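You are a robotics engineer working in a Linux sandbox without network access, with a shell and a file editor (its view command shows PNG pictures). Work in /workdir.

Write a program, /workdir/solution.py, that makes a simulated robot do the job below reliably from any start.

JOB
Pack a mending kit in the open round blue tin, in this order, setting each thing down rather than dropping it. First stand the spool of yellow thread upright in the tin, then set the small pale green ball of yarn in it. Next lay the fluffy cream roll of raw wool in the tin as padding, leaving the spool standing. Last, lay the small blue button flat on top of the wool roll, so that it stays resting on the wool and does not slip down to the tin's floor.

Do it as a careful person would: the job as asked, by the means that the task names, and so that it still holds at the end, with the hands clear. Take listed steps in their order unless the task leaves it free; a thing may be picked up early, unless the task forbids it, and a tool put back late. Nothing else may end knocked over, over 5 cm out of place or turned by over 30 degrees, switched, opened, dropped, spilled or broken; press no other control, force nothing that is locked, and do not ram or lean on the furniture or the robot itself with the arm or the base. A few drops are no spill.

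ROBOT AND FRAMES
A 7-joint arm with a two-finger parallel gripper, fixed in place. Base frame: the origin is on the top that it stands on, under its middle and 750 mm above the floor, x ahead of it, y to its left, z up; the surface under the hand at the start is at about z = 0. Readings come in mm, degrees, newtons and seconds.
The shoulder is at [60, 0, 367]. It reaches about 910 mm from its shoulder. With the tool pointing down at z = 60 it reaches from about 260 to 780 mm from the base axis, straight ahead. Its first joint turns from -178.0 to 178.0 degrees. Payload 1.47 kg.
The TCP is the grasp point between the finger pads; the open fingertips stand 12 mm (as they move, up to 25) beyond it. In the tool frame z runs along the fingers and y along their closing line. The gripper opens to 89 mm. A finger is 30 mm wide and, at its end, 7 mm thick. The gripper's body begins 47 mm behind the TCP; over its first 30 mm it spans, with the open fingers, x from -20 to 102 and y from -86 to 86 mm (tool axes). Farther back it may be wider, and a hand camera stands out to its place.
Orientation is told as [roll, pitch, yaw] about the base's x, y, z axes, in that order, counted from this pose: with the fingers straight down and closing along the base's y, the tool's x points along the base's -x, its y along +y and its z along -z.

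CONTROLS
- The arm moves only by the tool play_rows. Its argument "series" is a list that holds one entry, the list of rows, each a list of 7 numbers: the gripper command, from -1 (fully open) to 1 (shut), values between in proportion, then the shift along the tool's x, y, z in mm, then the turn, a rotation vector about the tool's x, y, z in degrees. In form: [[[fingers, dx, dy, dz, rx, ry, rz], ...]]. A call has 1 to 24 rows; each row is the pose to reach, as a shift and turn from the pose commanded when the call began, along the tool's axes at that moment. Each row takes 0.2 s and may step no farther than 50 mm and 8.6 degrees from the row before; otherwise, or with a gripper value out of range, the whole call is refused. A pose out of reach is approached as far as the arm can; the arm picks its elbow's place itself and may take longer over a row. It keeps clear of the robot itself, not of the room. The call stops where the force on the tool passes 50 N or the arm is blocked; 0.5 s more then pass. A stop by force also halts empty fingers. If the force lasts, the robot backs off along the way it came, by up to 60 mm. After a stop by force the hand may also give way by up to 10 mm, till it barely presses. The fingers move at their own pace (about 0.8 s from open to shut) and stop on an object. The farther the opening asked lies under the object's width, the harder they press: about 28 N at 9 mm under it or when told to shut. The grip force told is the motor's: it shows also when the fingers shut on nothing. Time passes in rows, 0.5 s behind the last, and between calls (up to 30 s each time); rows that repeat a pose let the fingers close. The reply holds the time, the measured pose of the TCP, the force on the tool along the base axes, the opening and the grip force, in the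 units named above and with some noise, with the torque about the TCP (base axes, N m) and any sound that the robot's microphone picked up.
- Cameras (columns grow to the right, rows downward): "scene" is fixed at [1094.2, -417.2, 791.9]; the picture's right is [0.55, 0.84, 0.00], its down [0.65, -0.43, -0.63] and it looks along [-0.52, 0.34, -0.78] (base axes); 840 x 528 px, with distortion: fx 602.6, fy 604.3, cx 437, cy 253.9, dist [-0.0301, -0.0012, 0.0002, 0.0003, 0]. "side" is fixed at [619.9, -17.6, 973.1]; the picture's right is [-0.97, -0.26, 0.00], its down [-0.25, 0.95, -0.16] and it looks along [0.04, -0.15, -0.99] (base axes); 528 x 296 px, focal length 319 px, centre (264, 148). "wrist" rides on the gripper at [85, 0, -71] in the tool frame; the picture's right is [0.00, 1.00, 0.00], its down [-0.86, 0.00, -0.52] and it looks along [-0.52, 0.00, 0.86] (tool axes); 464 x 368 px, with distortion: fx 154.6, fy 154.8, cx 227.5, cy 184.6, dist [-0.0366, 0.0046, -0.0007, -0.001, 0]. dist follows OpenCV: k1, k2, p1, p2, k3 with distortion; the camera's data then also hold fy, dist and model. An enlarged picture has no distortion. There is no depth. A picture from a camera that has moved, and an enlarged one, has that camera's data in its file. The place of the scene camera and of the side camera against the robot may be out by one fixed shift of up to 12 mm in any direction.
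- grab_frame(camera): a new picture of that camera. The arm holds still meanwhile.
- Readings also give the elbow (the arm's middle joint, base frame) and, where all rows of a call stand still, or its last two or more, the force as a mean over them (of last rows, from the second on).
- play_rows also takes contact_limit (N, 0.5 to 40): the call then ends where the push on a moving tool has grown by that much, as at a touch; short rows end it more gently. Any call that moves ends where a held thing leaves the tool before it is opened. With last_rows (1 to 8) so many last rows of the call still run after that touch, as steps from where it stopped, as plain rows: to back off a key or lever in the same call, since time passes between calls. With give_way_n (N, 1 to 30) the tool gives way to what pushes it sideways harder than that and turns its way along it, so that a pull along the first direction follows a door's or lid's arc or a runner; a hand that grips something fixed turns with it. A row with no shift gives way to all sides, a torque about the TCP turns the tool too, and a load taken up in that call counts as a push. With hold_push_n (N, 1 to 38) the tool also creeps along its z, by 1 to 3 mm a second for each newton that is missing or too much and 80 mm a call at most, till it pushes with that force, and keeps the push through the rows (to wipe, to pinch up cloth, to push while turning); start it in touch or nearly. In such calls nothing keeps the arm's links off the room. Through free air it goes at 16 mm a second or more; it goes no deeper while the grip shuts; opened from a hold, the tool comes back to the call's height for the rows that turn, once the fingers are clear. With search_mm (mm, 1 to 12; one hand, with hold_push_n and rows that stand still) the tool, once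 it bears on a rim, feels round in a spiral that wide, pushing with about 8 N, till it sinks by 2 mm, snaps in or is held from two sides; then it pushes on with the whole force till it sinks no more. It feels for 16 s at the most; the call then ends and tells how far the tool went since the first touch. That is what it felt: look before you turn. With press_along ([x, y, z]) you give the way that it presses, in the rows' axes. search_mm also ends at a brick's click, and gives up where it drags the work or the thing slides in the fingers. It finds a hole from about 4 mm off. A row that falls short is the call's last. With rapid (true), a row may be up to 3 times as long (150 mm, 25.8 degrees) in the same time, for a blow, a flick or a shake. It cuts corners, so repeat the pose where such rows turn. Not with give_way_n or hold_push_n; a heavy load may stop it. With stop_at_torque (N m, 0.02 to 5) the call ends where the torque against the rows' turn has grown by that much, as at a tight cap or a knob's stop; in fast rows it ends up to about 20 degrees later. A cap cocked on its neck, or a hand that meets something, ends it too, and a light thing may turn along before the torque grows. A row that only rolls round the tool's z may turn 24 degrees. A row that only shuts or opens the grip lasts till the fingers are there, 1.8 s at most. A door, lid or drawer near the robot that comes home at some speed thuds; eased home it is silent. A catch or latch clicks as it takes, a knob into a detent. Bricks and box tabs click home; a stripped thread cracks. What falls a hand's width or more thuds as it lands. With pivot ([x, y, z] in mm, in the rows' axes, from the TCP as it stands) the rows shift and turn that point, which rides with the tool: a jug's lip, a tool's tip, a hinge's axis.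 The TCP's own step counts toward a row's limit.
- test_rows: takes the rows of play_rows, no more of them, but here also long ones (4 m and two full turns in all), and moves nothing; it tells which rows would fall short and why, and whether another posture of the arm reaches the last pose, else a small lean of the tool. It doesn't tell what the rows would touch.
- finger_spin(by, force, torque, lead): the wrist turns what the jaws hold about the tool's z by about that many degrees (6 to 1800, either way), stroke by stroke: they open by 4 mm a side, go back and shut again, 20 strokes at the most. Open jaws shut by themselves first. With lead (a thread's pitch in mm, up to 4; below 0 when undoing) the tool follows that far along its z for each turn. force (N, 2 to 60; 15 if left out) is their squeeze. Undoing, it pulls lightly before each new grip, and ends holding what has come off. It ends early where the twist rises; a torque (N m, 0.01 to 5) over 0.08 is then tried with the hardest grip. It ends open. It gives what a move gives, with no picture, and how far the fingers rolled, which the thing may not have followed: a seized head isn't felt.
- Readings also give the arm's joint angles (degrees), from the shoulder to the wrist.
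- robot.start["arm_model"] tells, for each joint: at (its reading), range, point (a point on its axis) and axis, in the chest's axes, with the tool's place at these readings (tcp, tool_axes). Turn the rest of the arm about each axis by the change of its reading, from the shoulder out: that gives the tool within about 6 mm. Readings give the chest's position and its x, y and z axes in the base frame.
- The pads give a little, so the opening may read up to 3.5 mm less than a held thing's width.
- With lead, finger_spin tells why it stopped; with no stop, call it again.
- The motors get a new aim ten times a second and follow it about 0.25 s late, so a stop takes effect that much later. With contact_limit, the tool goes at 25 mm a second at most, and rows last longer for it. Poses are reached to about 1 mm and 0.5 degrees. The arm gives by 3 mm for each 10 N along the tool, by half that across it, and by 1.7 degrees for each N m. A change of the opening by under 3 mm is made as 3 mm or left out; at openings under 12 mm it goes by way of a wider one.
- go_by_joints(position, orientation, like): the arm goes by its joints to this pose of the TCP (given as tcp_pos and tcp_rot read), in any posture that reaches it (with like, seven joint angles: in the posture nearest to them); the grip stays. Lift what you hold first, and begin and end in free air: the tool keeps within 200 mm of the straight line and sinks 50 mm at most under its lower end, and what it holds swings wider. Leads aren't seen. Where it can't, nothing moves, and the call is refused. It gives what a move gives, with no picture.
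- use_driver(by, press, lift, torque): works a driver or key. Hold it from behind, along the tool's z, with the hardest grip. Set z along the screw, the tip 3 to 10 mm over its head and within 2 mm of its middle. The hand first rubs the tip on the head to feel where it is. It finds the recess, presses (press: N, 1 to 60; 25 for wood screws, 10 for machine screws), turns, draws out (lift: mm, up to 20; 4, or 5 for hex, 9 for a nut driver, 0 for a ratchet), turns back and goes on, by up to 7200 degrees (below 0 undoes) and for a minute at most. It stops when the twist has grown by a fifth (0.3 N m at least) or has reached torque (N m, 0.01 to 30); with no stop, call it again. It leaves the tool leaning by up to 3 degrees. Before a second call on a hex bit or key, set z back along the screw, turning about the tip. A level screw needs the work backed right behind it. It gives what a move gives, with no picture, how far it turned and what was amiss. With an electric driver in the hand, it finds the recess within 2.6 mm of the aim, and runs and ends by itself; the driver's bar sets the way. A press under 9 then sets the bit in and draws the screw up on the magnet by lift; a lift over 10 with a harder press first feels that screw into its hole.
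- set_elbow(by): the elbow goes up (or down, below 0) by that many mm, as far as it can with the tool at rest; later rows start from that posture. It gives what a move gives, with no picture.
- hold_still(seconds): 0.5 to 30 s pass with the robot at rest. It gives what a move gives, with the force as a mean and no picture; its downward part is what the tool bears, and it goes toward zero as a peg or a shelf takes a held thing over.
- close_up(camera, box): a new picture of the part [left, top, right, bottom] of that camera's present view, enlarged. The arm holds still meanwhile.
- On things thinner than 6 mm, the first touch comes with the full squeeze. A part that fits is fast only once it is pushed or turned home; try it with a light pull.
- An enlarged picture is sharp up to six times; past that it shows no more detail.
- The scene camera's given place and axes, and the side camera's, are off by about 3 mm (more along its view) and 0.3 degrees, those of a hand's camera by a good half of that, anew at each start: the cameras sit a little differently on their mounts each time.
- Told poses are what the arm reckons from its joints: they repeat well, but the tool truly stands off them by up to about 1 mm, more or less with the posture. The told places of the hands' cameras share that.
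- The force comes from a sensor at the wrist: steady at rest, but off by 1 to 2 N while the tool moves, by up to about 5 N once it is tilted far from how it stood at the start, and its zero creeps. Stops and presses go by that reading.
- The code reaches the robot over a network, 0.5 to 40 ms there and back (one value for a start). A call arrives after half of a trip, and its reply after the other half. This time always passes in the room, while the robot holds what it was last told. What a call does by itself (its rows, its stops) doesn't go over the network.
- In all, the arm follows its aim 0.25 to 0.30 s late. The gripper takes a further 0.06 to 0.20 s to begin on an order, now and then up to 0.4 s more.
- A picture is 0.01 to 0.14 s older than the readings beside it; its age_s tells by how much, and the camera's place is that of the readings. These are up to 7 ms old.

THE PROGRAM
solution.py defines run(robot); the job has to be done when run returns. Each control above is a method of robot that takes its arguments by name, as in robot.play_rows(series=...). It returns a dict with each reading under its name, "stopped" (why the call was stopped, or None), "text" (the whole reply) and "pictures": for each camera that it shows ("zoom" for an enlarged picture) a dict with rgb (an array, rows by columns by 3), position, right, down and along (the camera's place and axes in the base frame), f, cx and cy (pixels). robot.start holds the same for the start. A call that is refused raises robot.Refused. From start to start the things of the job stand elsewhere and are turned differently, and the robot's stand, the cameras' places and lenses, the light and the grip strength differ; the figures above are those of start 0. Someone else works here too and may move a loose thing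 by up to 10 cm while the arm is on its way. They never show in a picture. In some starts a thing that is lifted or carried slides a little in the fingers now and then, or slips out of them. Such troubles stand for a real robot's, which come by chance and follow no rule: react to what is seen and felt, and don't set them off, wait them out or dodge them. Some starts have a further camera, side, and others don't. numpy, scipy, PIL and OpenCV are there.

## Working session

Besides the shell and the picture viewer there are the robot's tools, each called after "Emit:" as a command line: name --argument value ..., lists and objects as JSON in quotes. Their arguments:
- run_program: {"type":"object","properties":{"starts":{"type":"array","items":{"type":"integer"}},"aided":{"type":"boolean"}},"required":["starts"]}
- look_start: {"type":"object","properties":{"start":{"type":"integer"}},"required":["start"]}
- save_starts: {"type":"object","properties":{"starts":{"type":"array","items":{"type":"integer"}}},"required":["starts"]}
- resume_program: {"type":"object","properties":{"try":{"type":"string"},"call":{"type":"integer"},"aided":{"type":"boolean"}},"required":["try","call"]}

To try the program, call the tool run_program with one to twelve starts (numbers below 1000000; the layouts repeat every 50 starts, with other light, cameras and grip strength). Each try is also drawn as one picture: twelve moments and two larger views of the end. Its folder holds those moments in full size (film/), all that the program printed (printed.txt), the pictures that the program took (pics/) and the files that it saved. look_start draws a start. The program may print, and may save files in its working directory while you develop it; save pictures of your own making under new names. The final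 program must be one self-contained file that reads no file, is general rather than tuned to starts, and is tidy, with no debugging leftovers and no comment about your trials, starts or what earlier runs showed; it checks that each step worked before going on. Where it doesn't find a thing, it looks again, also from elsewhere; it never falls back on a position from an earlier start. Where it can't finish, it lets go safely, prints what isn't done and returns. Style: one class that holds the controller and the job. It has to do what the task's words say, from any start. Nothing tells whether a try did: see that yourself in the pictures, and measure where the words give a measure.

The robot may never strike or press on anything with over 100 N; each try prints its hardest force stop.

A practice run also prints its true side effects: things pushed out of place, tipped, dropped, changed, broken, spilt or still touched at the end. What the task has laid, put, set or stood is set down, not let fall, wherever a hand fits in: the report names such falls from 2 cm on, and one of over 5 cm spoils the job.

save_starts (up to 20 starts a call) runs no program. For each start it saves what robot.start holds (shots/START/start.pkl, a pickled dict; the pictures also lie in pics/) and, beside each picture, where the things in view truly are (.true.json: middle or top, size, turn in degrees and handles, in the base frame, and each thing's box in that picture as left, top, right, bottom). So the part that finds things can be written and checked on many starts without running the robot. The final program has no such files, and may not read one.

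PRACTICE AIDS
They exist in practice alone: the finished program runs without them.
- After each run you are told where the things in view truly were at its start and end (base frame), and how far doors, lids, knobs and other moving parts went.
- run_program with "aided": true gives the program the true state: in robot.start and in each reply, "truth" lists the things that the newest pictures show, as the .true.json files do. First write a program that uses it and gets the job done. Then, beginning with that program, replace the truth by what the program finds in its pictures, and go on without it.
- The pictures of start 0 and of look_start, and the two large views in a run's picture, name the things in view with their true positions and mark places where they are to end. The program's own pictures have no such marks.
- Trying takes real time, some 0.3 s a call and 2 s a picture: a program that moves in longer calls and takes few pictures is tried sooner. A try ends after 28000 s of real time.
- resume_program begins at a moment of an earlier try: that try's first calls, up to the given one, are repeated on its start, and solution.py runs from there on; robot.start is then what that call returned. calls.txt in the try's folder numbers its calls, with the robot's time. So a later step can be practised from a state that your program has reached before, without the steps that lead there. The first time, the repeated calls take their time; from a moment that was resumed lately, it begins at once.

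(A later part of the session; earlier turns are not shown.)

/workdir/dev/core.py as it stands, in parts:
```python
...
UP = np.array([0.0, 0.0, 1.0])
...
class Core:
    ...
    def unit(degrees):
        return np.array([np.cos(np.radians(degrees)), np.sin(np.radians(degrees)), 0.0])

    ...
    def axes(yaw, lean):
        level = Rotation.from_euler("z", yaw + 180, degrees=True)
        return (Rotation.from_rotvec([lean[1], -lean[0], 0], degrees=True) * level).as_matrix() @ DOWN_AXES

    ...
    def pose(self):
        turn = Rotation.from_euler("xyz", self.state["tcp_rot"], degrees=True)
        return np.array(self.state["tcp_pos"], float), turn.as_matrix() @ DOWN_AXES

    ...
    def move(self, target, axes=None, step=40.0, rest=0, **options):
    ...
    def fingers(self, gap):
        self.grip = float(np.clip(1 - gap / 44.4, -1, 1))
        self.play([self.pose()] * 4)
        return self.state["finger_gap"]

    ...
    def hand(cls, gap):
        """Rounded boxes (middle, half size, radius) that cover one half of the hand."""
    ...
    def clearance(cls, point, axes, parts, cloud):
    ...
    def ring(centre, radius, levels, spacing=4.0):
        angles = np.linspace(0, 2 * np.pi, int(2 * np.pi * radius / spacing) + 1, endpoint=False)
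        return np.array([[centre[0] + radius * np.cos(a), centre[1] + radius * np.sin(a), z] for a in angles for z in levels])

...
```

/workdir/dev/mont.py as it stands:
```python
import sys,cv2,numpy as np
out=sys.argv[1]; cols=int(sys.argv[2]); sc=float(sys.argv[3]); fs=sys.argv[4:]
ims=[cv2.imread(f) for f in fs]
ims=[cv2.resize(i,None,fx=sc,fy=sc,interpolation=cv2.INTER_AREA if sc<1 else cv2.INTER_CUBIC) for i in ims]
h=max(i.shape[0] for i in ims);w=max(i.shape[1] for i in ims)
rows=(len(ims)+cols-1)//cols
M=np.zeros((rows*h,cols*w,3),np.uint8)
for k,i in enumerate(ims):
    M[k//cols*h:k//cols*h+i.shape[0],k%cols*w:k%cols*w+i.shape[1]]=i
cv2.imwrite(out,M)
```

View /workdir/dev/m1.png

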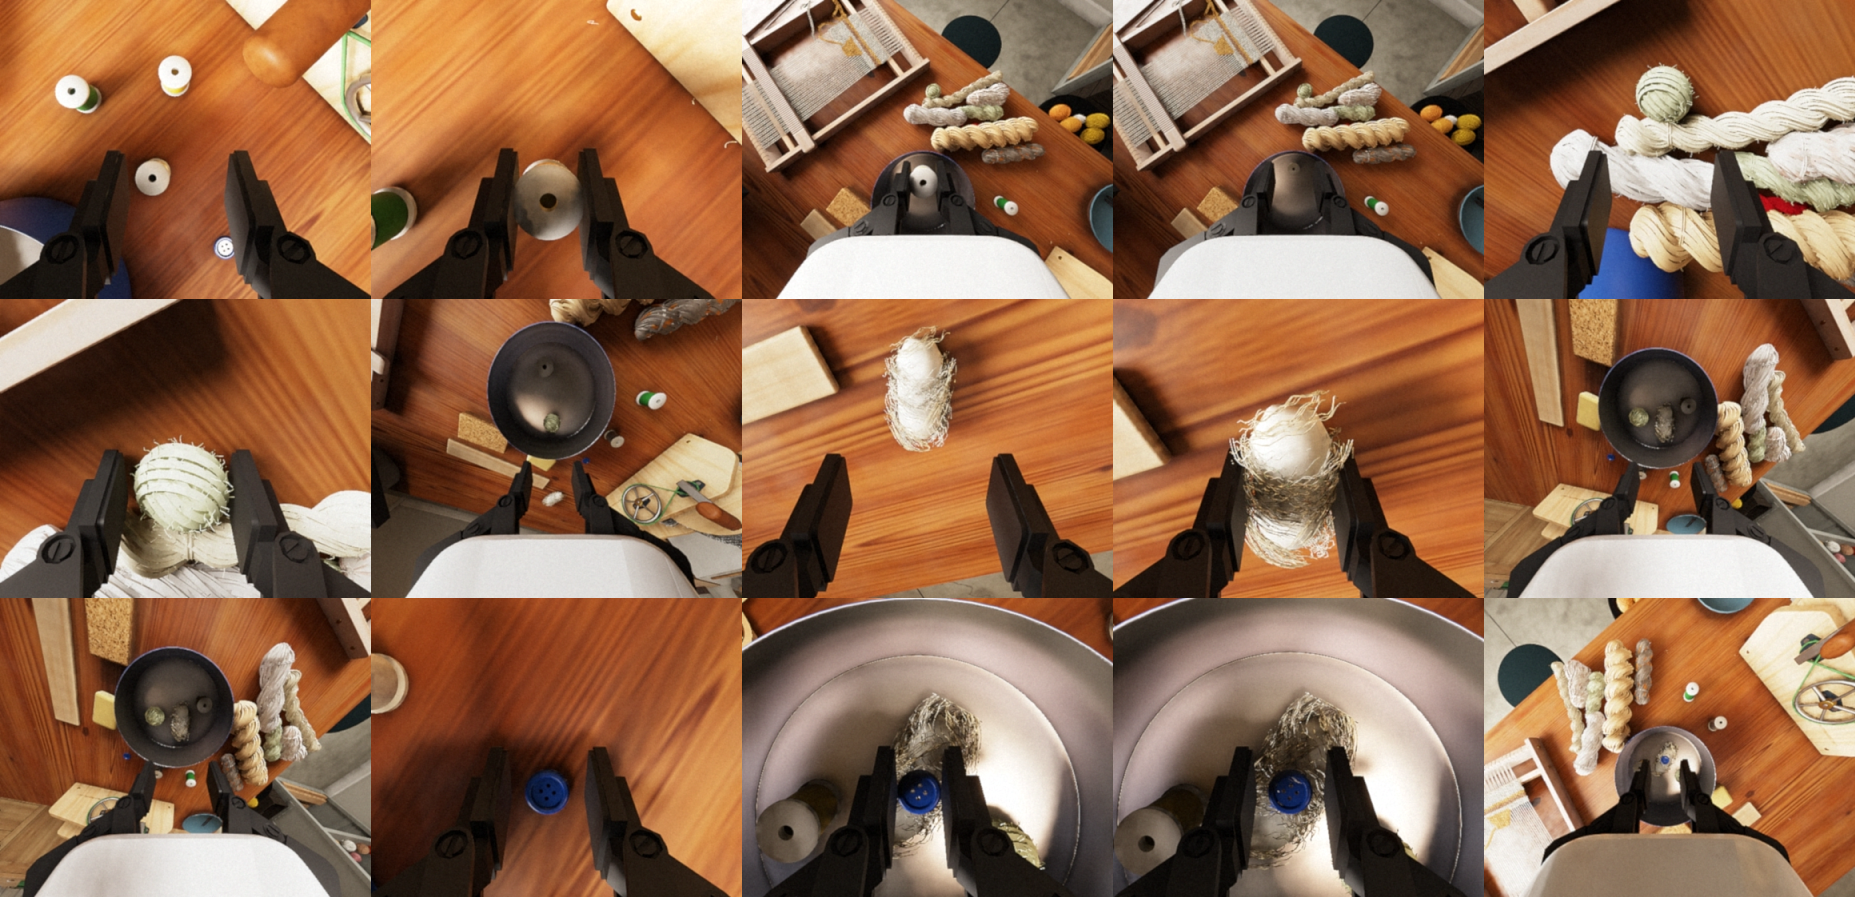

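```bash
cd /workdir; tail -14 runs/007_start9/calls.txt | tr '\n' ';'; cat dev/core.py > solution.py; cat >> solution.py <<'E'

def run(robot):
    s=Core(robot); s.grip=1.
    p,R=s.pose(); print(p,s.state['finger_gap'])
    a=s.unit(20); b=s.unit(110); base=np.array([435.5,448.4,58.])
    def truth():
        o=robot.close_up(camera='wrist',box=[132,120,332,280])
        print([(t['centre'],t['tilt']) for t in o['truth'] if t['name'] in('button','roll of raw wool')])
    for da,db in ((0,0),(0,8),(0,14),(0,20),(0,25),(0,-14),(0,-20),(20,0),(35,0),(45,0)):
        q=base+da*a+db*b; s.move(q,R,rest=2); s.move(q-16*UP,R,step=.5,contact_limit=1); print(da,db,s.state['tcp_pos'],s.state['force'],bool(s.state['stopped'])); s.move(q,R)
    truth()
    q=base+11*b; s.move(q,R,rest=2); s.move(q-16*UP,R,step=.5,contact_limit=1); s.fingers(32); s.move(q+20*UP,step=5); truth(); robot.hold_still(seconds=10); truth()
E
```

```text
85 115.8 s close_up;86 117.7 s play_rows;87 117.8 s close_up;88 120.1 s play_rows;89 120.1 s close_up;90 123.3 s play_rows;91 123.3 s close_up;92 125.0 s play_rows;93 125.1 s close_up;94 126.8 s play_rows;95 128.4 s play_rows;96 128.4 s close_up;97 131.9 s hold_still;98 131.9 s close_up;
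```

Emit:
resume_program --try "007_start9" --call 89 --aided true

```text
start 9: the program ran to its end; ended at 181 s after 38 calls; force stops 0; side effects: none; picture: runs/008_start9/film.png
truly, at the start (base frame, mm): thread spool middle [665.0, 487.0, 22.0], turned -58.0 degrees; bobbin tin middle [420.0, 430.0, 43.0], turned 0.0 degrees; small green yarn ball middle [272.0, 649.0, 14.0]; roll of raw wool middle [590.0, 152.0, 11.0], turned 70.0 degrees; button middle [590.0, 339.0, 2.0], turned -20.0 degrees; sanding block middle [320.0, 290.0, 15.0], turned 4.0 degrees; wide shed stick middle [385.0, 195.0, 4.0], turned 0.0 degrees; waxing sponge middle [470.0, 290.0, 14.0]; warp thread middle [78.0, 425.0, 23.0]; warp thread middle [73.0, 426.0, 23.0]; warp thread middle [67.0, 428.0, 23.0]; warp thread middle [63.0, 429.0, 23.0]; warp thread middle [57.0, 430.0, 23.0]; warp thread middle [52.0, 432.0, 23.0]; warp thread middle [46.0, 433.0, 23.0]; warp thread middle [42.0, 434.0, 23.0]
truly, at the end (base frame, mm): thread spool middle [384.0, 476.0, 26.0], turned 26.0 degrees; bobbin tin middle [422.0, 431.0, 43.0], turned 0.0 degrees; small green yarn ball middle [445.0, 389.0, 18.0]; roll of raw wool middle [440.0, 448.0, 15.0], turned -160.0 degrees; button middle [427.0, 479.0, 6.0], turned -26.0 degrees; thread spool middle [590.0, 435.0, 22.0], turned 0.0 degrees; waxing sponge middle [470.0, 290.0, 14.0]; thick straw skein middle [444.0, 633.0, 27.0]; thread spool middle [590.0, 535.0, 22.0], turned 80.0 degrees; white skein middle [318.0, 597.0, 19.0]; small red skein middle [413.0, 639.0, 8.0]; sanding block middle [320.0, 290.0, 15.0], turned 4.0 degrees; grey and orange skein middle [534.0, 649.0, 17.0]; pale green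 skein middle [410.0, 687.0, 16.0]; thin cream skein middle [337.0, 699.0, 13.0]; wide shed stick middle [385.0, 195.0, 4.0], turned 0.0 degrees
truly, parts that move: drum carder crank turns from 0 (shut) to 360 (open) degrees: 0 at the start, 0 to 0 on the way, 0 at the end; licker-in roller turns from 0 (shut) to 360 (open) degrees: 0 at the start, 0 to 0 on the way, 0 at the end
[435.5 448.2  64.2] 21.6
0 0 [435.3, 448.4, 54.6] [-0.3, 0.4, 0.8] True
0 8 [433.1, 456.1, 54.4] [0.0, 1.0, 0.7] True
0 14 [431.1, 461.8, 54.6] [-0.2, 0.3, -0.2] True
0 20 [428.9, 466.8, 54.3] [-0.2, 0.2, 0.2] True
0 25 [427.2, 472.1, 52.1] [-0.4, 0.3, 0.3] True
0 -14 [440.2, 435.4, 54.7] [-0.4, 0.3, 0.4] True
0 -20 [442.1, 429.6, 53.8] [-0.3, 0.5, 0.4] True
20 0 [454.3, 455.3, 54.5] [-0.3, 0.2, 0.2] True
35 0 [468.8, 460.7, 54.7] [-0.4, 0.2, 0.0] True
45 0 [478.3, 463.8, 58.2] [-0.8, 0.4, 0.0] True
[([438.0, 450.0, 15.0], 0), ([479.0, 464.0, 30.0], 1)]
[([440.0, 448.0, 15.0], 0), ([427.0, 479.0, 6.0], 0)]
[([440.0, 448.0, 15.0], 0), ([427.0, 479.0, 6.0], 0)]
```

```bash
cd /workdir; python3 - <<'E'
import sys; sys.path.insert(0,'dev')
from core import *
s=Core
R=s.axes(50.1,30*s.unit(50.1)); cl=s.ring([420,430],97.5,[85,80,75],1)
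for z in (62,58.2,55): print(z,s.clearance(np.array([478.3,463.8,z]),R,s.hand(21.6),cl))
E
cat dev/core.py > solution.py; cat >> solution.py <<'E'

def run(robot):
    s=Core(robot); s.grip=1.
    p,R=s.pose()
    a=s.unit(20); b=s.unit(110); base=np.array([435.5,448.4,57.])
    def truth():
        o=robot.close_up(camera='wrist',box=[132,120,332,280])
        return [(t['centre'],t['tilt']) for t in o['truth'] if t['name'] in('button','roll of raw wool')]
    for da,db in ((-12,0),(-24,0),(12,0),(0,3),(0,-3),(0,5),(0,-5),(0,7),(0,-7),(0,9),(0,-9)):
        q=base+da*a+db*b; s.move(q,R,rest=2); s.move(q-6*UP,R,step=.5,contact_limit=1); t,_=s.pose(); s.fingers(32); s.move(t+8*UP,R,step=4); robot.hold_still(seconds=5); print(da,db,t,truth())
        s.move(t+.3*UP,R,step=3,rest=2); g=s.fingers(0); s.move(q,R,step=2)
        if g<15: break
E
```

```text
62 12.166280746459961
58.2 9.956518173217773
55 8.649970054626465
```

Emit:
resume_program --try "007_start9" --call 89 --aided true

```text
start 9: the program ran to its end; ended at 195 s after 45 calls; force stops 0; side effects: button is still touched; picture: runs/009_start9/film.png
truly, at the start (base frame, mm): thread spool middle [665.0, 487.0, 22.0], turned -58.0 degrees; bobbin tin middle [420.0, 430.0, 43.0], turned 0.0 degrees; small green yarn ball middle [272.0, 649.0, 14.0]; roll of raw wool middle [590.0, 152.0, 11.0], turned 70.0 degrees; button middle [590.0, 339.0, 2.0], turned -20.0 degrees; sanding block middle [320.0, 290.0, 15.0], turned 4.0 degrees; wide shed stick middle [385.0, 195.0, 4.0], turned 0.0 degrees; waxing sponge middle [470.0, 290.0, 14.0]; warp thread middle [78.0, 425.0, 23.0]; warp thread middle [73.0, 426.0, 23.0]; warp thread middle [67.0, 428.0, 23.0]; warp thread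 middle [63.0, 429.0, 23.0]; warp thread middle [57.0, 430.0, 23.0]; warp thread middle [52.0, 432.0, 23.0]; warp thread middle [46.0, 433.0, 23.0]; warp thread middle [42.0, 434.0, 23.0]
truly, at the end (base frame, mm): thread spool middle [382.0, 475.0, 26.0], turned 26.0 degrees; bobbin tin middle [420.0, 430.0, 43.0], turned 0.0 degrees; small green yarn ball middle [443.0, 388.0, 18.0]; roll of raw wool middle [440.0, 449.0, 14.0], turned -160.0 degrees; button middle [445.0, 451.0, 27.0], turned -5.0 degrees; thread spool middle [590.0, 435.0, 22.0], turned 0.0 degrees; waxing sponge middle [470.0, 290.0, 14.0]; thread spool middle [590.0, 535.0, 22.0], turned 80.0 degrees; thick straw skein middle [444.0, 633.0, 27.0]; white skein middle [318.0, 597.0, 19.0]; sanding block middle [320.0, 290.0, 15.0], turned 4.0 degrees; small red skein middle [413.0, 639.0, 8.0]; grey and orange skein middle [534.0, 649.0, 17.0]; pale green skein middle [410.0, 687.0, 16.0]; wide shed stick middle [385.0, 195.0, 4.0], turned 0.0 degrees; thin cream skein middle [337.0, 699.0, 13.0]
-12 0 [423.5 444.8  54.6] [([436.0, 449.0, 15.0], 0), ([425.0, 445.0, 27.0], 0)]
-24 0 [413.9 440.   55.5] [([436.0, 449.0, 15.0], 0), ([415.0, 441.0, 27.0], 0)]
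12 0 [446.5 452.2  56. ] [([436.0, 449.0, 15.0], 0), ([448.0, 453.0, 27.0], 0)]
0 3 [434.7 450.8  56.2] [([436.0, 449.0, 15.0], 0), ([436.0, 451.0, 27.0], 0)]
0 -3 [436.6 446.9  57.1] [([452.0, 439.0, 15.0], 0), ([456.0, 441.0, 27.0], 0)]
```

```bash
cd /workdir; ls runs/009_start9/pics | tr '\n' ' '; tail -12 runs/009_start9/calls.txt | tr '\n' ';'; python3 dev/mont.py dev/m1.png 5 .8 $(ls runs/009_start9/pics/*zoom*.png | tail -5)
```

```text
110_zoom.json 110_zoom.png 117_zoom.json 117_zoom.png 127_zoom.json 127_zoom.png 138_zoom.json 138_zoom.png 148_zoom.json 148_zoom.png 159_zoom.json 159_zoom.png 123 178.3 s play_rows;124 180.0 s play_rows;125 180.8 s play_rows;126 181.4 s play_rows;127 182.5 s play_rows;128 184.3 s play_rows;129 185.2 s play_rows;130 190.7 s hold_still;131 190.7 s close_up;132 192.3 s play_rows;133 194.2 s play_rows;134 195.1 s play_rows;
```

View /workdir/dev/m1.png

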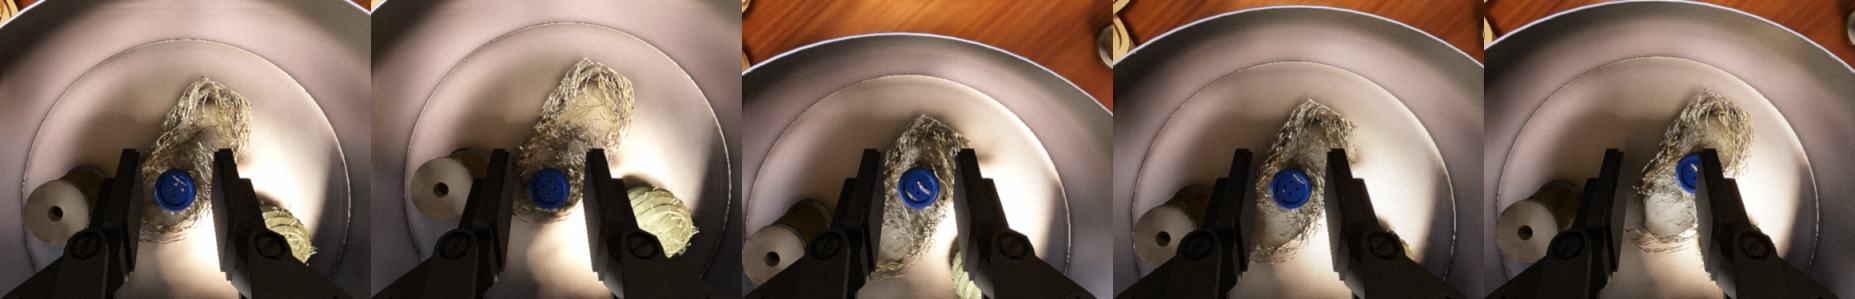

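```bash
cd /workdir; python3 - <<'E'
import pickle,cv2,numpy as np
ims=[pickle.load(open(f'shots/{n}/start.pkl','rb'))['pictures']['wrist'] for n in range(40)]
print({(p['f'],p['cx'],p['cy']) for p in ims})
out=[]
for p in ims:
    g=p['rgb'].astype('f4').mean(2)
    col=cv2.blur(g,(21,1))[270:330,228]; d=np.diff(col); k=d.argmax(); w=np.maximum(d[k-2:k+3],0); top=270+k+.5+(w*np.arange(-2,3)).sum()/w.sum()
    row=g[352:358].mean(0); d=np.diff(row); l=d[20:120].argmax()+20; r=d[340:450].argmin()+340
    out.append((top,(l+r)/2,r-l))
out=np.array(out); print(np.round(out.mean(0),1),np.round(out.std(0),2),np.round(out.min(0),1),np.round(out.max(0),1))
E
```

```text
{(154.6, 227.5, 184.6)}Traceback (most recent call last):
  File "<stdin>", line 7, in <module>
ValueError: operands could not be broadcast together with shapes (0,) (5,) 
```

```bash
cd /workdir; cat > dev/part_a.py <<'E'
"""Pack a mending kit into the blue tin: spool, yarn ball, wool roll, and a button on the wool.

Lengths are in mm and angles in degrees, in the base frame. Things are found in the hand camera's
pictures, and what stands around them is measured by stereo. Each grip and each way down is the one
that keeps a model of the hand clearest of it. Things are set down by touch and checked by sight.
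"""
import itertools

import cv2
import numpy as np
from scipy.spatial.transform import Rotation

UP = np.array([0.0, 0.0, 1.0])
LEVEL = np.array([1.0, 1.0, 0.0])

# The robot: the tool's axes with the fingers down, and the lens in those axes.
DOWN_AXES = np.diag([-1.0, 1.0, -1.0])
LENS, LENS_TILT = np.array([85.0, 0.0, -71.0]), 31.2
SHOULDER = np.array([60.0, 0.0, 367.0])
ARM_LENGTH, WRIST_BACK, WRIST_SIDE = 648.0, 246.8, 76.0
FULL_GAP = 88.8
SAFE_HEIGHT, VIEW_HEIGHT, SEARCH_HEIGHT = 250.0, 350.0, 420.0

# The things: (length, width, height), and the finger gaps at which each one is held.
TIN_RADIUS, TIN_HEIGHT, TIN_FLOOR = 97.0, 85.0, 4.0
SIZE = {"spool": (28, 28, 43), "ball": (29, 29, 29), "wool": (84, 39, 21), "button": (22, 22, 4)}
HELD_GAP = {"spool": (20, 32), "ball": (18, 33), "wool": (29, 46), "button": (16, 25)}
STEPS = {"spool": "stand the yellow spool in the tin", "ball": "set the green yarn ball in the tin",
         "wool": "lay the wool roll in the tin", "button": "lay the blue button on the wool"}
# Where each thing best lies, from the tin's middle: away from the robot, and to its left.
BEST_SPOT = {"spool": (5, 64), "ball": (0, -56), "wool": (25, 0)}


class MendingKit:
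    """The arm's controller, its eyes and the packing job."""

    def __init__(self, robot):
        self.robot = robot
        self.state = robot.start
        self.grip = -1.0
        self.tin = None
        self.seen = {}
        self.packed = {}
        self.clutter = np.empty((0, 3))
        self.held = None
        self.way_out = []

    # ------------------------------------------------------------------ geometry

    @staticmethod
    def unit(angle):
        return np.array([np.cos(np.radians(angle)), np.sin(np.radians(angle)), 0.0])

    @staticmethod
    def heading(vector):
        return np.degrees(np.arctan2(vector[1], vector[0]))

    @staticmethod
    def apart(one, other):
        return np.hypot(*(one[:2] - other[:2]))

    @staticmethod
    def wrapped(angle):
        return (angle + 180) % 360 - 180

    def outward(self, point):
        return self.heading(point - SHOULDER)

    @staticmethod
    def leaned(yaw, lean):
        """Tool axes with the camera on the side `yaw` and the fingers leaning toward the vector `lean`."""
        level = Rotation.from_euler("z", yaw + 180, degrees=True)
        return (Rotation.from_rotvec([lean[1], -lean[0], 0], degrees=True) * level).as_matrix() @ DOWN_AXES

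    def tilted(self, yaw, tilt, sideways=0.0):
        """Tool axes tilted about the closing line; a positive tilt lifts the camera."""
        return self.leaned(yaw, tilt * self.unit(yaw) + sideways * self.unit(yaw + 90))

    def yaw_and_lean(self, axes):
        lean = self.unit(self.heading(axes[:, 2])) * np.degrees(np.arccos(np.clip(-axes[2, 2], -1, 1)))
        return self.heading(Rotation.from_rotvec([-lean[1], lean[0], 0], degrees=True).apply(axes[:, 0])), lean

    @staticmethod
    def wrist(point, axes):
        back = point - WRIST_BACK * axes[:, 2]
        out = back - SHOULDER
        out -= (out @ axes[:, 2]) * axes[:, 2]
        return back - WRIST_SIDE * out / np.linalg.norm(out)

    def spare_reach(self, point, axes):
        """How much farther the arm could stretch at this pose; below zero where it is out of reach."""
        span = np.linalg.norm(self.wrist(point, axes) - SHOULDER)
        return min(ARM_LENGTH - span, span - 200)

    # ------------------------------------------------------------------ motion

    def pose(self):
        turn = Rotation.from_euler("xyz", self.state["tcp_rot"], degrees=True)
        return np.array(self.state["tcp_pos"], float), turn.as_matrix() @ DOWN_AXES

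    def play(self, path, **options):
        """Run through up to 24 poses; False if the call was stopped."""
        start, axes = self.pose()
        rows = [[self.grip, *axes.T @ (point - start), *Rotation.from_matrix(axes.T @ turned).as_rotvec(degrees=True)]
                for point, turned in path]
        self.state = self.robot.play_rows(series=[np.array(rows).tolist()], **options)
        return not self.state["stopped"]

    def move(self, target, axes=None, step=40.0, rest=0, **options):
        """Go straight to a pose, rolling the way that the last joint has room for; False if stopped."""
        start, now = self.pose()
        yaw, lean = self.yaw_and_lean(now)
        end_yaw, end_lean = self.yaw_and_lean(now if axes is None else axes)
        roll = self.state["joint angles"][6] + self.wrapped(self.outward(target) - self.outward(start))
        turn = self.wrapped(end_yaw - yaw)
        turn = min((turn - 360, turn, turn + 360), key=lambda t: abs(roll - t) + 0.2 * abs(t))
        count = int(max(np.linalg.norm(target - start) / step, (abs(turn) + np.linalg.norm(end_lean - lean)) / 7)) + 1
        shares = np.r_[np.linspace(0, 1, count + 1)[1:], np.ones(rest)]
        path = [(start + s * (target - start), self.leaned(yaw + s * turn, lean + s * (end_lean - lean))) for s in shares]
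        return all(self.play(path[k:k + 24], **options) for k in range(0, len(path), 24))

    def travel(self, target, axes, height=SAFE_HEIGHT, rest=0):
        """Rise to `height`, cross over and come down to a pose; False if stopped."""
        start = self.pose()[0]
        if start[2] < height - 20 and not self.move(start * LEVEL + height * UP):
            return False
        if target[2] < height - 20 and not self.move(target * LEVEL + height * UP, axes):
            return False
        return self.move(target, axes, rest=rest)

    def set_gap(self, gap):
        self.grip = float(np.clip(1 - 2 * gap / FULL_GAP, -1, 1))

    def fingers(self, gap):
        self.set_gap(gap)
        self.play([self.pose()] * 3)

    def touch_down(self, point, axes, beyond):
        """Sink to where a touch is expected, and up to `beyond` farther; the height of the touch, or None."""
        last = np.inf
        while not self.move(point - beyond * UP, axes, step=0.8, contact_limit=2.0):
            height = self.pose()[0][2]
            if height < point[2] + 2 or height > last - 1:
                return height
            last = height
        return None

    def retreat(self):
        """Leave the way the hand came in."""
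        while self.way_out:
            point, axes = self.way_out.pop(0)
            if point[2] > self.pose()[0][2]:
                self.move(point, axes, step=15)

    # ------------------------------------------------------------------ room for the hand

    @staticmethod
    def tip(gap):
        """How far the fingertips stand beyond the TCP."""
        return np.sqrt(55.0 ** 2 - (gap / 2 - 8.9) ** 2) - 30

    def hand(self, gap):
        """Rounded boxes (middle, half size, radius, in tool axes) that cover the hand's half at y > 0."""
        side, tip = gap / 2, self.tip(gap)
        hinge, knuckle = np.array([side + 11, tip - 46]), np.array([44.5 + 0.44 * gap, -41 - 0.27 * gap])
        finger = [[0, side + 3.5, tip - 19, 15, 3.5, 19, 0], [0, side + 9.5, tip - 27, 8, 3.5, 19, 0],
                  [0, side + 6, tip - 56, 8, 5, 10, 6], [0, knuckle[0] - 8, knuckle[1] - 14, 2, 5, 14, 5]]
        link = [[0, *(hinge + share * (knuckle - hinge)), 2, 2, 2, 5] for share in (0.25, 0.5, 0.75)]
        body = [[0, 0, -70, 16, 41, 14, 10], [0, 0, -115, 17, 33, 25, 18], [0, 0, -205, 0, 0, 45, 44],
                [-43, 0, -105, 12, 19, 25, 0]]
        camera = [[91, 0, -81, 5, 4, 5, 11]] + [[x, 0, z, 0, 0, 0, 11] for x, z in ((72, -95), (55, -107), (40, -118))]
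        return np.array(finger + link + body + camera, np.float32)

    def clearance(self, point, axes, parts, cloud):
        """The least distance, up to 20, from the hand's parts and the wrist to the cloud's points."""
        if not len(cloud):
            return 20.0
        local = ((cloud - point) @ axes).astype(np.float32).T
        local[1] = np.abs(local[1])
        near = local[:, (local[0] > -85) & (local[0] < 128) & (local[1] < 105) & (local[2] < 85)]
        least = min(20.0, np.linalg.norm(cloud - self.wrist(point, axes), axis=1).min() - 55)
        if near.size:
            out = np.abs(near[None] - parts[:, :3, None]) - parts[:, 3:6, None]
            gaps = np.sqrt((np.maximum(out, 0) ** 2).sum(1)) + np.minimum(out.max(1), 0) - parts[:, 6:]
            least = min(least, gaps.min())
        return float(least)

    def crowding(self, poses, parts, clouds):
        """A cost for coming near the low and the tall obstacles, and the least clearance."""
        least = [min(self.clearance(point, axes, parts, cloud) for point, axes in poses) for cloud in clouds]
        return max(0, 9 - least[0]) ** 2 / 6 + max(0, 15 - least[1]) ** 2 / 10, min(least)

    def circle(self, centre, radius, levels):
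        angles = np.arange(0, 360, 200 / radius)
        return np.array([centre * LEVEL + radius * self.unit(a) + z * UP for a in angles for z in levels])

    def outline(self, name, thing):
        """Points on a known thing's surface."""
        length, width, height = SIZE[name]
        if name == "spool" and thing["lying"]:
            length, height = height, length
        centres = [thing["at"] + s * self.unit(thing["yaw"]) for s in np.arange(width - length, length - width + 1, 15) / 2]
        return np.vstack([self.circle(c, width / 2, thing["at"][2] + height * np.array([0.3, 0.65, 1])) for c in centres])

    def obstacles(self, without=()):
        """The low and the tall points that the hand has to keep off."""
        wall = self.circle(self.tin, TIN_RADIUS, np.linspace(5, TIN_HEIGHT, 9))
        inside = [self.outline(name, thing) for name, thing in self.packed.items() if name not in without]
        outside = self.clutter[np.hypot(*(self.clutter - self.tin)[:, :2].T) > TIN_RADIUS + 7]
        cloud = np.vstack([wall, outside, *inside])
        return cloud[cloud[:, 2] < 60], cloud[cloud[:, 2] >= 60]

    def best_way(self, options, clouds, keep=40):
        """Of the options (cost, point, axes, gap, load), the cheapest one, with a way in to it."""
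        ranked = []
        for option in sorted(options, key=lambda o: o["cost"]):
            if len(ranked) >= keep and option["cost"] > ranked[keep - 1][0]:
                break
            spare = self.spare_reach(option["point"], option["axes"])
            if spare > 1:
                cost, least = self.crowding([(option["point"], option["axes"])], option["parts"], clouds)
                ranked.append((option["cost"] + cost + max(0, 10 - spare) ** 2 / 15, option))
                ranked.sort(key=lambda entry: entry[0])
        best = None
        for floor_cost, option in ranked[:keep]:
            if best and floor_cost > best["total"]:
                break
            point, axes = option["point"], option["axes"]
            parts = np.vstack([option["parts"], option["load"]])
            for lift, back in itertools.product((12, 40), (0, 35, 70, 110, 150)):
                turn = point + lift * UP
                corner = turn - back * axes[:, 2]
                top = corner * LEVEL + max(SAFE_HEIGHT, corner[2]) * UP
                poses = [(p, axes) for a, b in ((turn, corner), (corner, top))
                         for p in np.linspace(a, b, int(np.linalg.norm(b - a) / 14) + 2)]
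                if min(self.spare_reach(*pose) for pose in poses) < 1:
                    continue
                cost, least = self.crowding(poses, parts, clouds)
                total = floor_cost + cost / 2 + back / 300 + lift / 100
                if not best or total < best["total"]:
                    least = min(least, self.crowding([(point, axes)], option["parts"], clouds)[1])
                    best = dict(option, total=total, least=least, corners=[turn, corner, top])
                if cost == 0:
                    break
        return best
E
cat > dev/part_c.py <<'E'

    # ------------------------------------------------------------------ choosing grips and places

    def grip_option(self, name, thing, cost, point, axes, gap, **more):
        """A grip at a pose, with the balls that cover the thing once it is in the fingers."""
        length, width, height = SIZE[name]
        along = self.unit(self.heading(axes[:, 0]))
        if name == "spool":
            centres = [14 * UP + s * along for s in (-8, 8)] if thing["lying"] else [13 * UP, 30 * UP]
        else:
            centres = [height / 2 * UP + s * along for s in np.arange(width - length, length - width + 1, 22.5) / 2]
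        load = [[*axes.T @ (thing["at"] + c - point) * [1, 0, 1], 0, 0, 0, min(width / 2, 16)] for c in centres]
        return dict(cost=cost, point=point, axes=axes, gap=gap, parts=self.hand(gap), load=np.array(load, np.float32), **more)

    def low_point(self, spot, axes, gap, above):
        """The TCP that brings the pads' lowest part `above` over a spot, around a thing `gap` wide."""
        slope = max(abs(axes[2, 0] / axes[2, 2]), 1e-3)
        inset = np.clip(1.3 * (1 / slope - slope), 0, 15)
        toe = axes @ [-np.sign(axes[2, 0]) * (15 - inset), 0, self.tip(gap)]
        sink = self.tip(gap) * -axes[2, 2] + 15 * abs(axes[2, 0]) + (gap / 2 + 7) * abs(axes[2, 1])
        return spot - toe * LEVEL + (sink + above) * UP

    def grips(self, name, thing):
        """All the ways to take a thing, each with a cost that grows with how awkward it is."""
        at, out = thing["at"], self.outward(thing["at"])
        yaws = out + np.arange(-160, 161, 8)
        tilts = (-12, -6, 0, 6, 12, 18, 24, 28, 32, 36, 39, 42, 45, 48)
        if name == "wool":
            for flip, skew, tilt, sideways, shift, room in itertools.product(
                    (0, 180), (0, -10, 10, -20, 20, -30, 30), (0, 8, 16, 24, 30, 36, 42), (0, -8, 8), (0, -14, 14), (20, 12)):
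                yaw = thing["yaw"] + flip + skew
                gap = 39 / np.cos(np.radians(skew)) + 32 * np.tan(np.radians(abs(skew))) + room
                if abs(self.wrapped(yaw - out)) <= 160:
                    axes = self.tilted(yaw, tilt, sideways)
                    spot = at + shift * self.unit(thing["yaw"]) - 4 * np.sin(np.radians(2 * tilt)) * self.unit(yaw)
                    cost = (tilt / 22) ** 2 + (skew / 14) ** 2 + abs(sideways) / 2 + abs(shift) / 9 + (20 - room) / 5
                    yield self.grip_option(name, thing, cost + abs(self.wrapped(yaw - out)) / 200,
                                           self.low_point(spot, axes, 39 + abs(sideways) * 2, 2), axes, gap)
            return
        for yaw, tilt in itertools.product(yaws, tilts):
            axes = self.tilted(yaw, tilt)
            cost = (tilt / 22) ** 2 + abs(yaw - out) / 200
            if name == "button":
                for gap in (34, 30, 27):
                    yield self.grip_option(name, thing, cost + (34 - gap) ** 2 / 12, self.low_point(at, axes, 22, 0.5), axes, gap)
            elif name == "ball":
                point = self.low_point(at, axes, 25, 3)
                point = at + 14 * UP - axes[:, 2] * min(14, (point[2] - at[2] - 14) / axes[2, 2] * -1) * 1.0
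                point = at + 14 * UP - axes[:, 2] * max(14 - abs(tilt) / 4, 3)
                for gap in (46, 39):
                    yield self.grip_option(name, thing, cost + (46 - gap) / 4, point, axes, gap)
            else:
                for (flange, extra), gap in itertools.product((([4, 0, 4], 0), ([7, 0, 11], 1), ([9, 0, 17], 3)), (44, 38)):
                    point = at + 41 * UP - axes @ (np.array(flange) * [np.clip(tilt / 30, -1, 1), 1, 1])
                    yield self.grip_option(name, thing, cost + extra + (44 - gap) / 4, point, axes, gap)

    def places(self):
        """All the ways to set the held thing down at the tilt at which it was taken."""
        held, out = self.held, self.outward(self.tin)
        name = held["name"]
        if name == "button":
            wool = self.packed["wool"]
            choices = [(wool["at"] + shift * self.unit(wool["yaw"]) + SIZE["wool"][2] * UP, wool["yaw"] + flip + skew,
                        abs(shift) / 3 + abs(skew) / 15)
                       for shift, flip, skew in itertools.product((0, -7, 7, -14, 14), (0, 180), range(-90, 90, 15))]
        else:
            best = self.tin + BEST_SPOT[name][0] * self.unit(out) + BEST_SPOT[name][1] * self.unit(out + 90)
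            spots = [best + 12 * np.array([i, j, 0]) + TIN_FLOOR * UP for i in range(-12, 13) for j in range(-12, 13)]
            choices = [(spot, out + yaw, self.apart(spot, best) / 8 + (abs(np.sin(np.radians(yaw))) * 4 if name == "wool" else 0))
                       for spot in spots if self.apart(spot, self.tin) < TIN_RADIUS - 25 for yaw in range(-150, 151, 15)]
        gap = self.state["finger_gap"] + (10 if name == "button" else 15)
        parts = np.vstack([self.hand(gap), self.hand(self.state["finger_gap"])[:2], held["load"]])
        for spot, yaw, cost in choices:
            if abs(self.wrapped(yaw - out)) <= 160:
                axes = self.tilted(yaw, held["tilt"])
                yield dict(cost=cost + abs(self.wrapped(yaw - out)) / 200, point=spot - axes @ held["foot"], axes=axes,
                           gap=gap, parts=parts, load=held["load"], spot=spot, yaw=yaw)
E
echo ok
```

```text
ok
```

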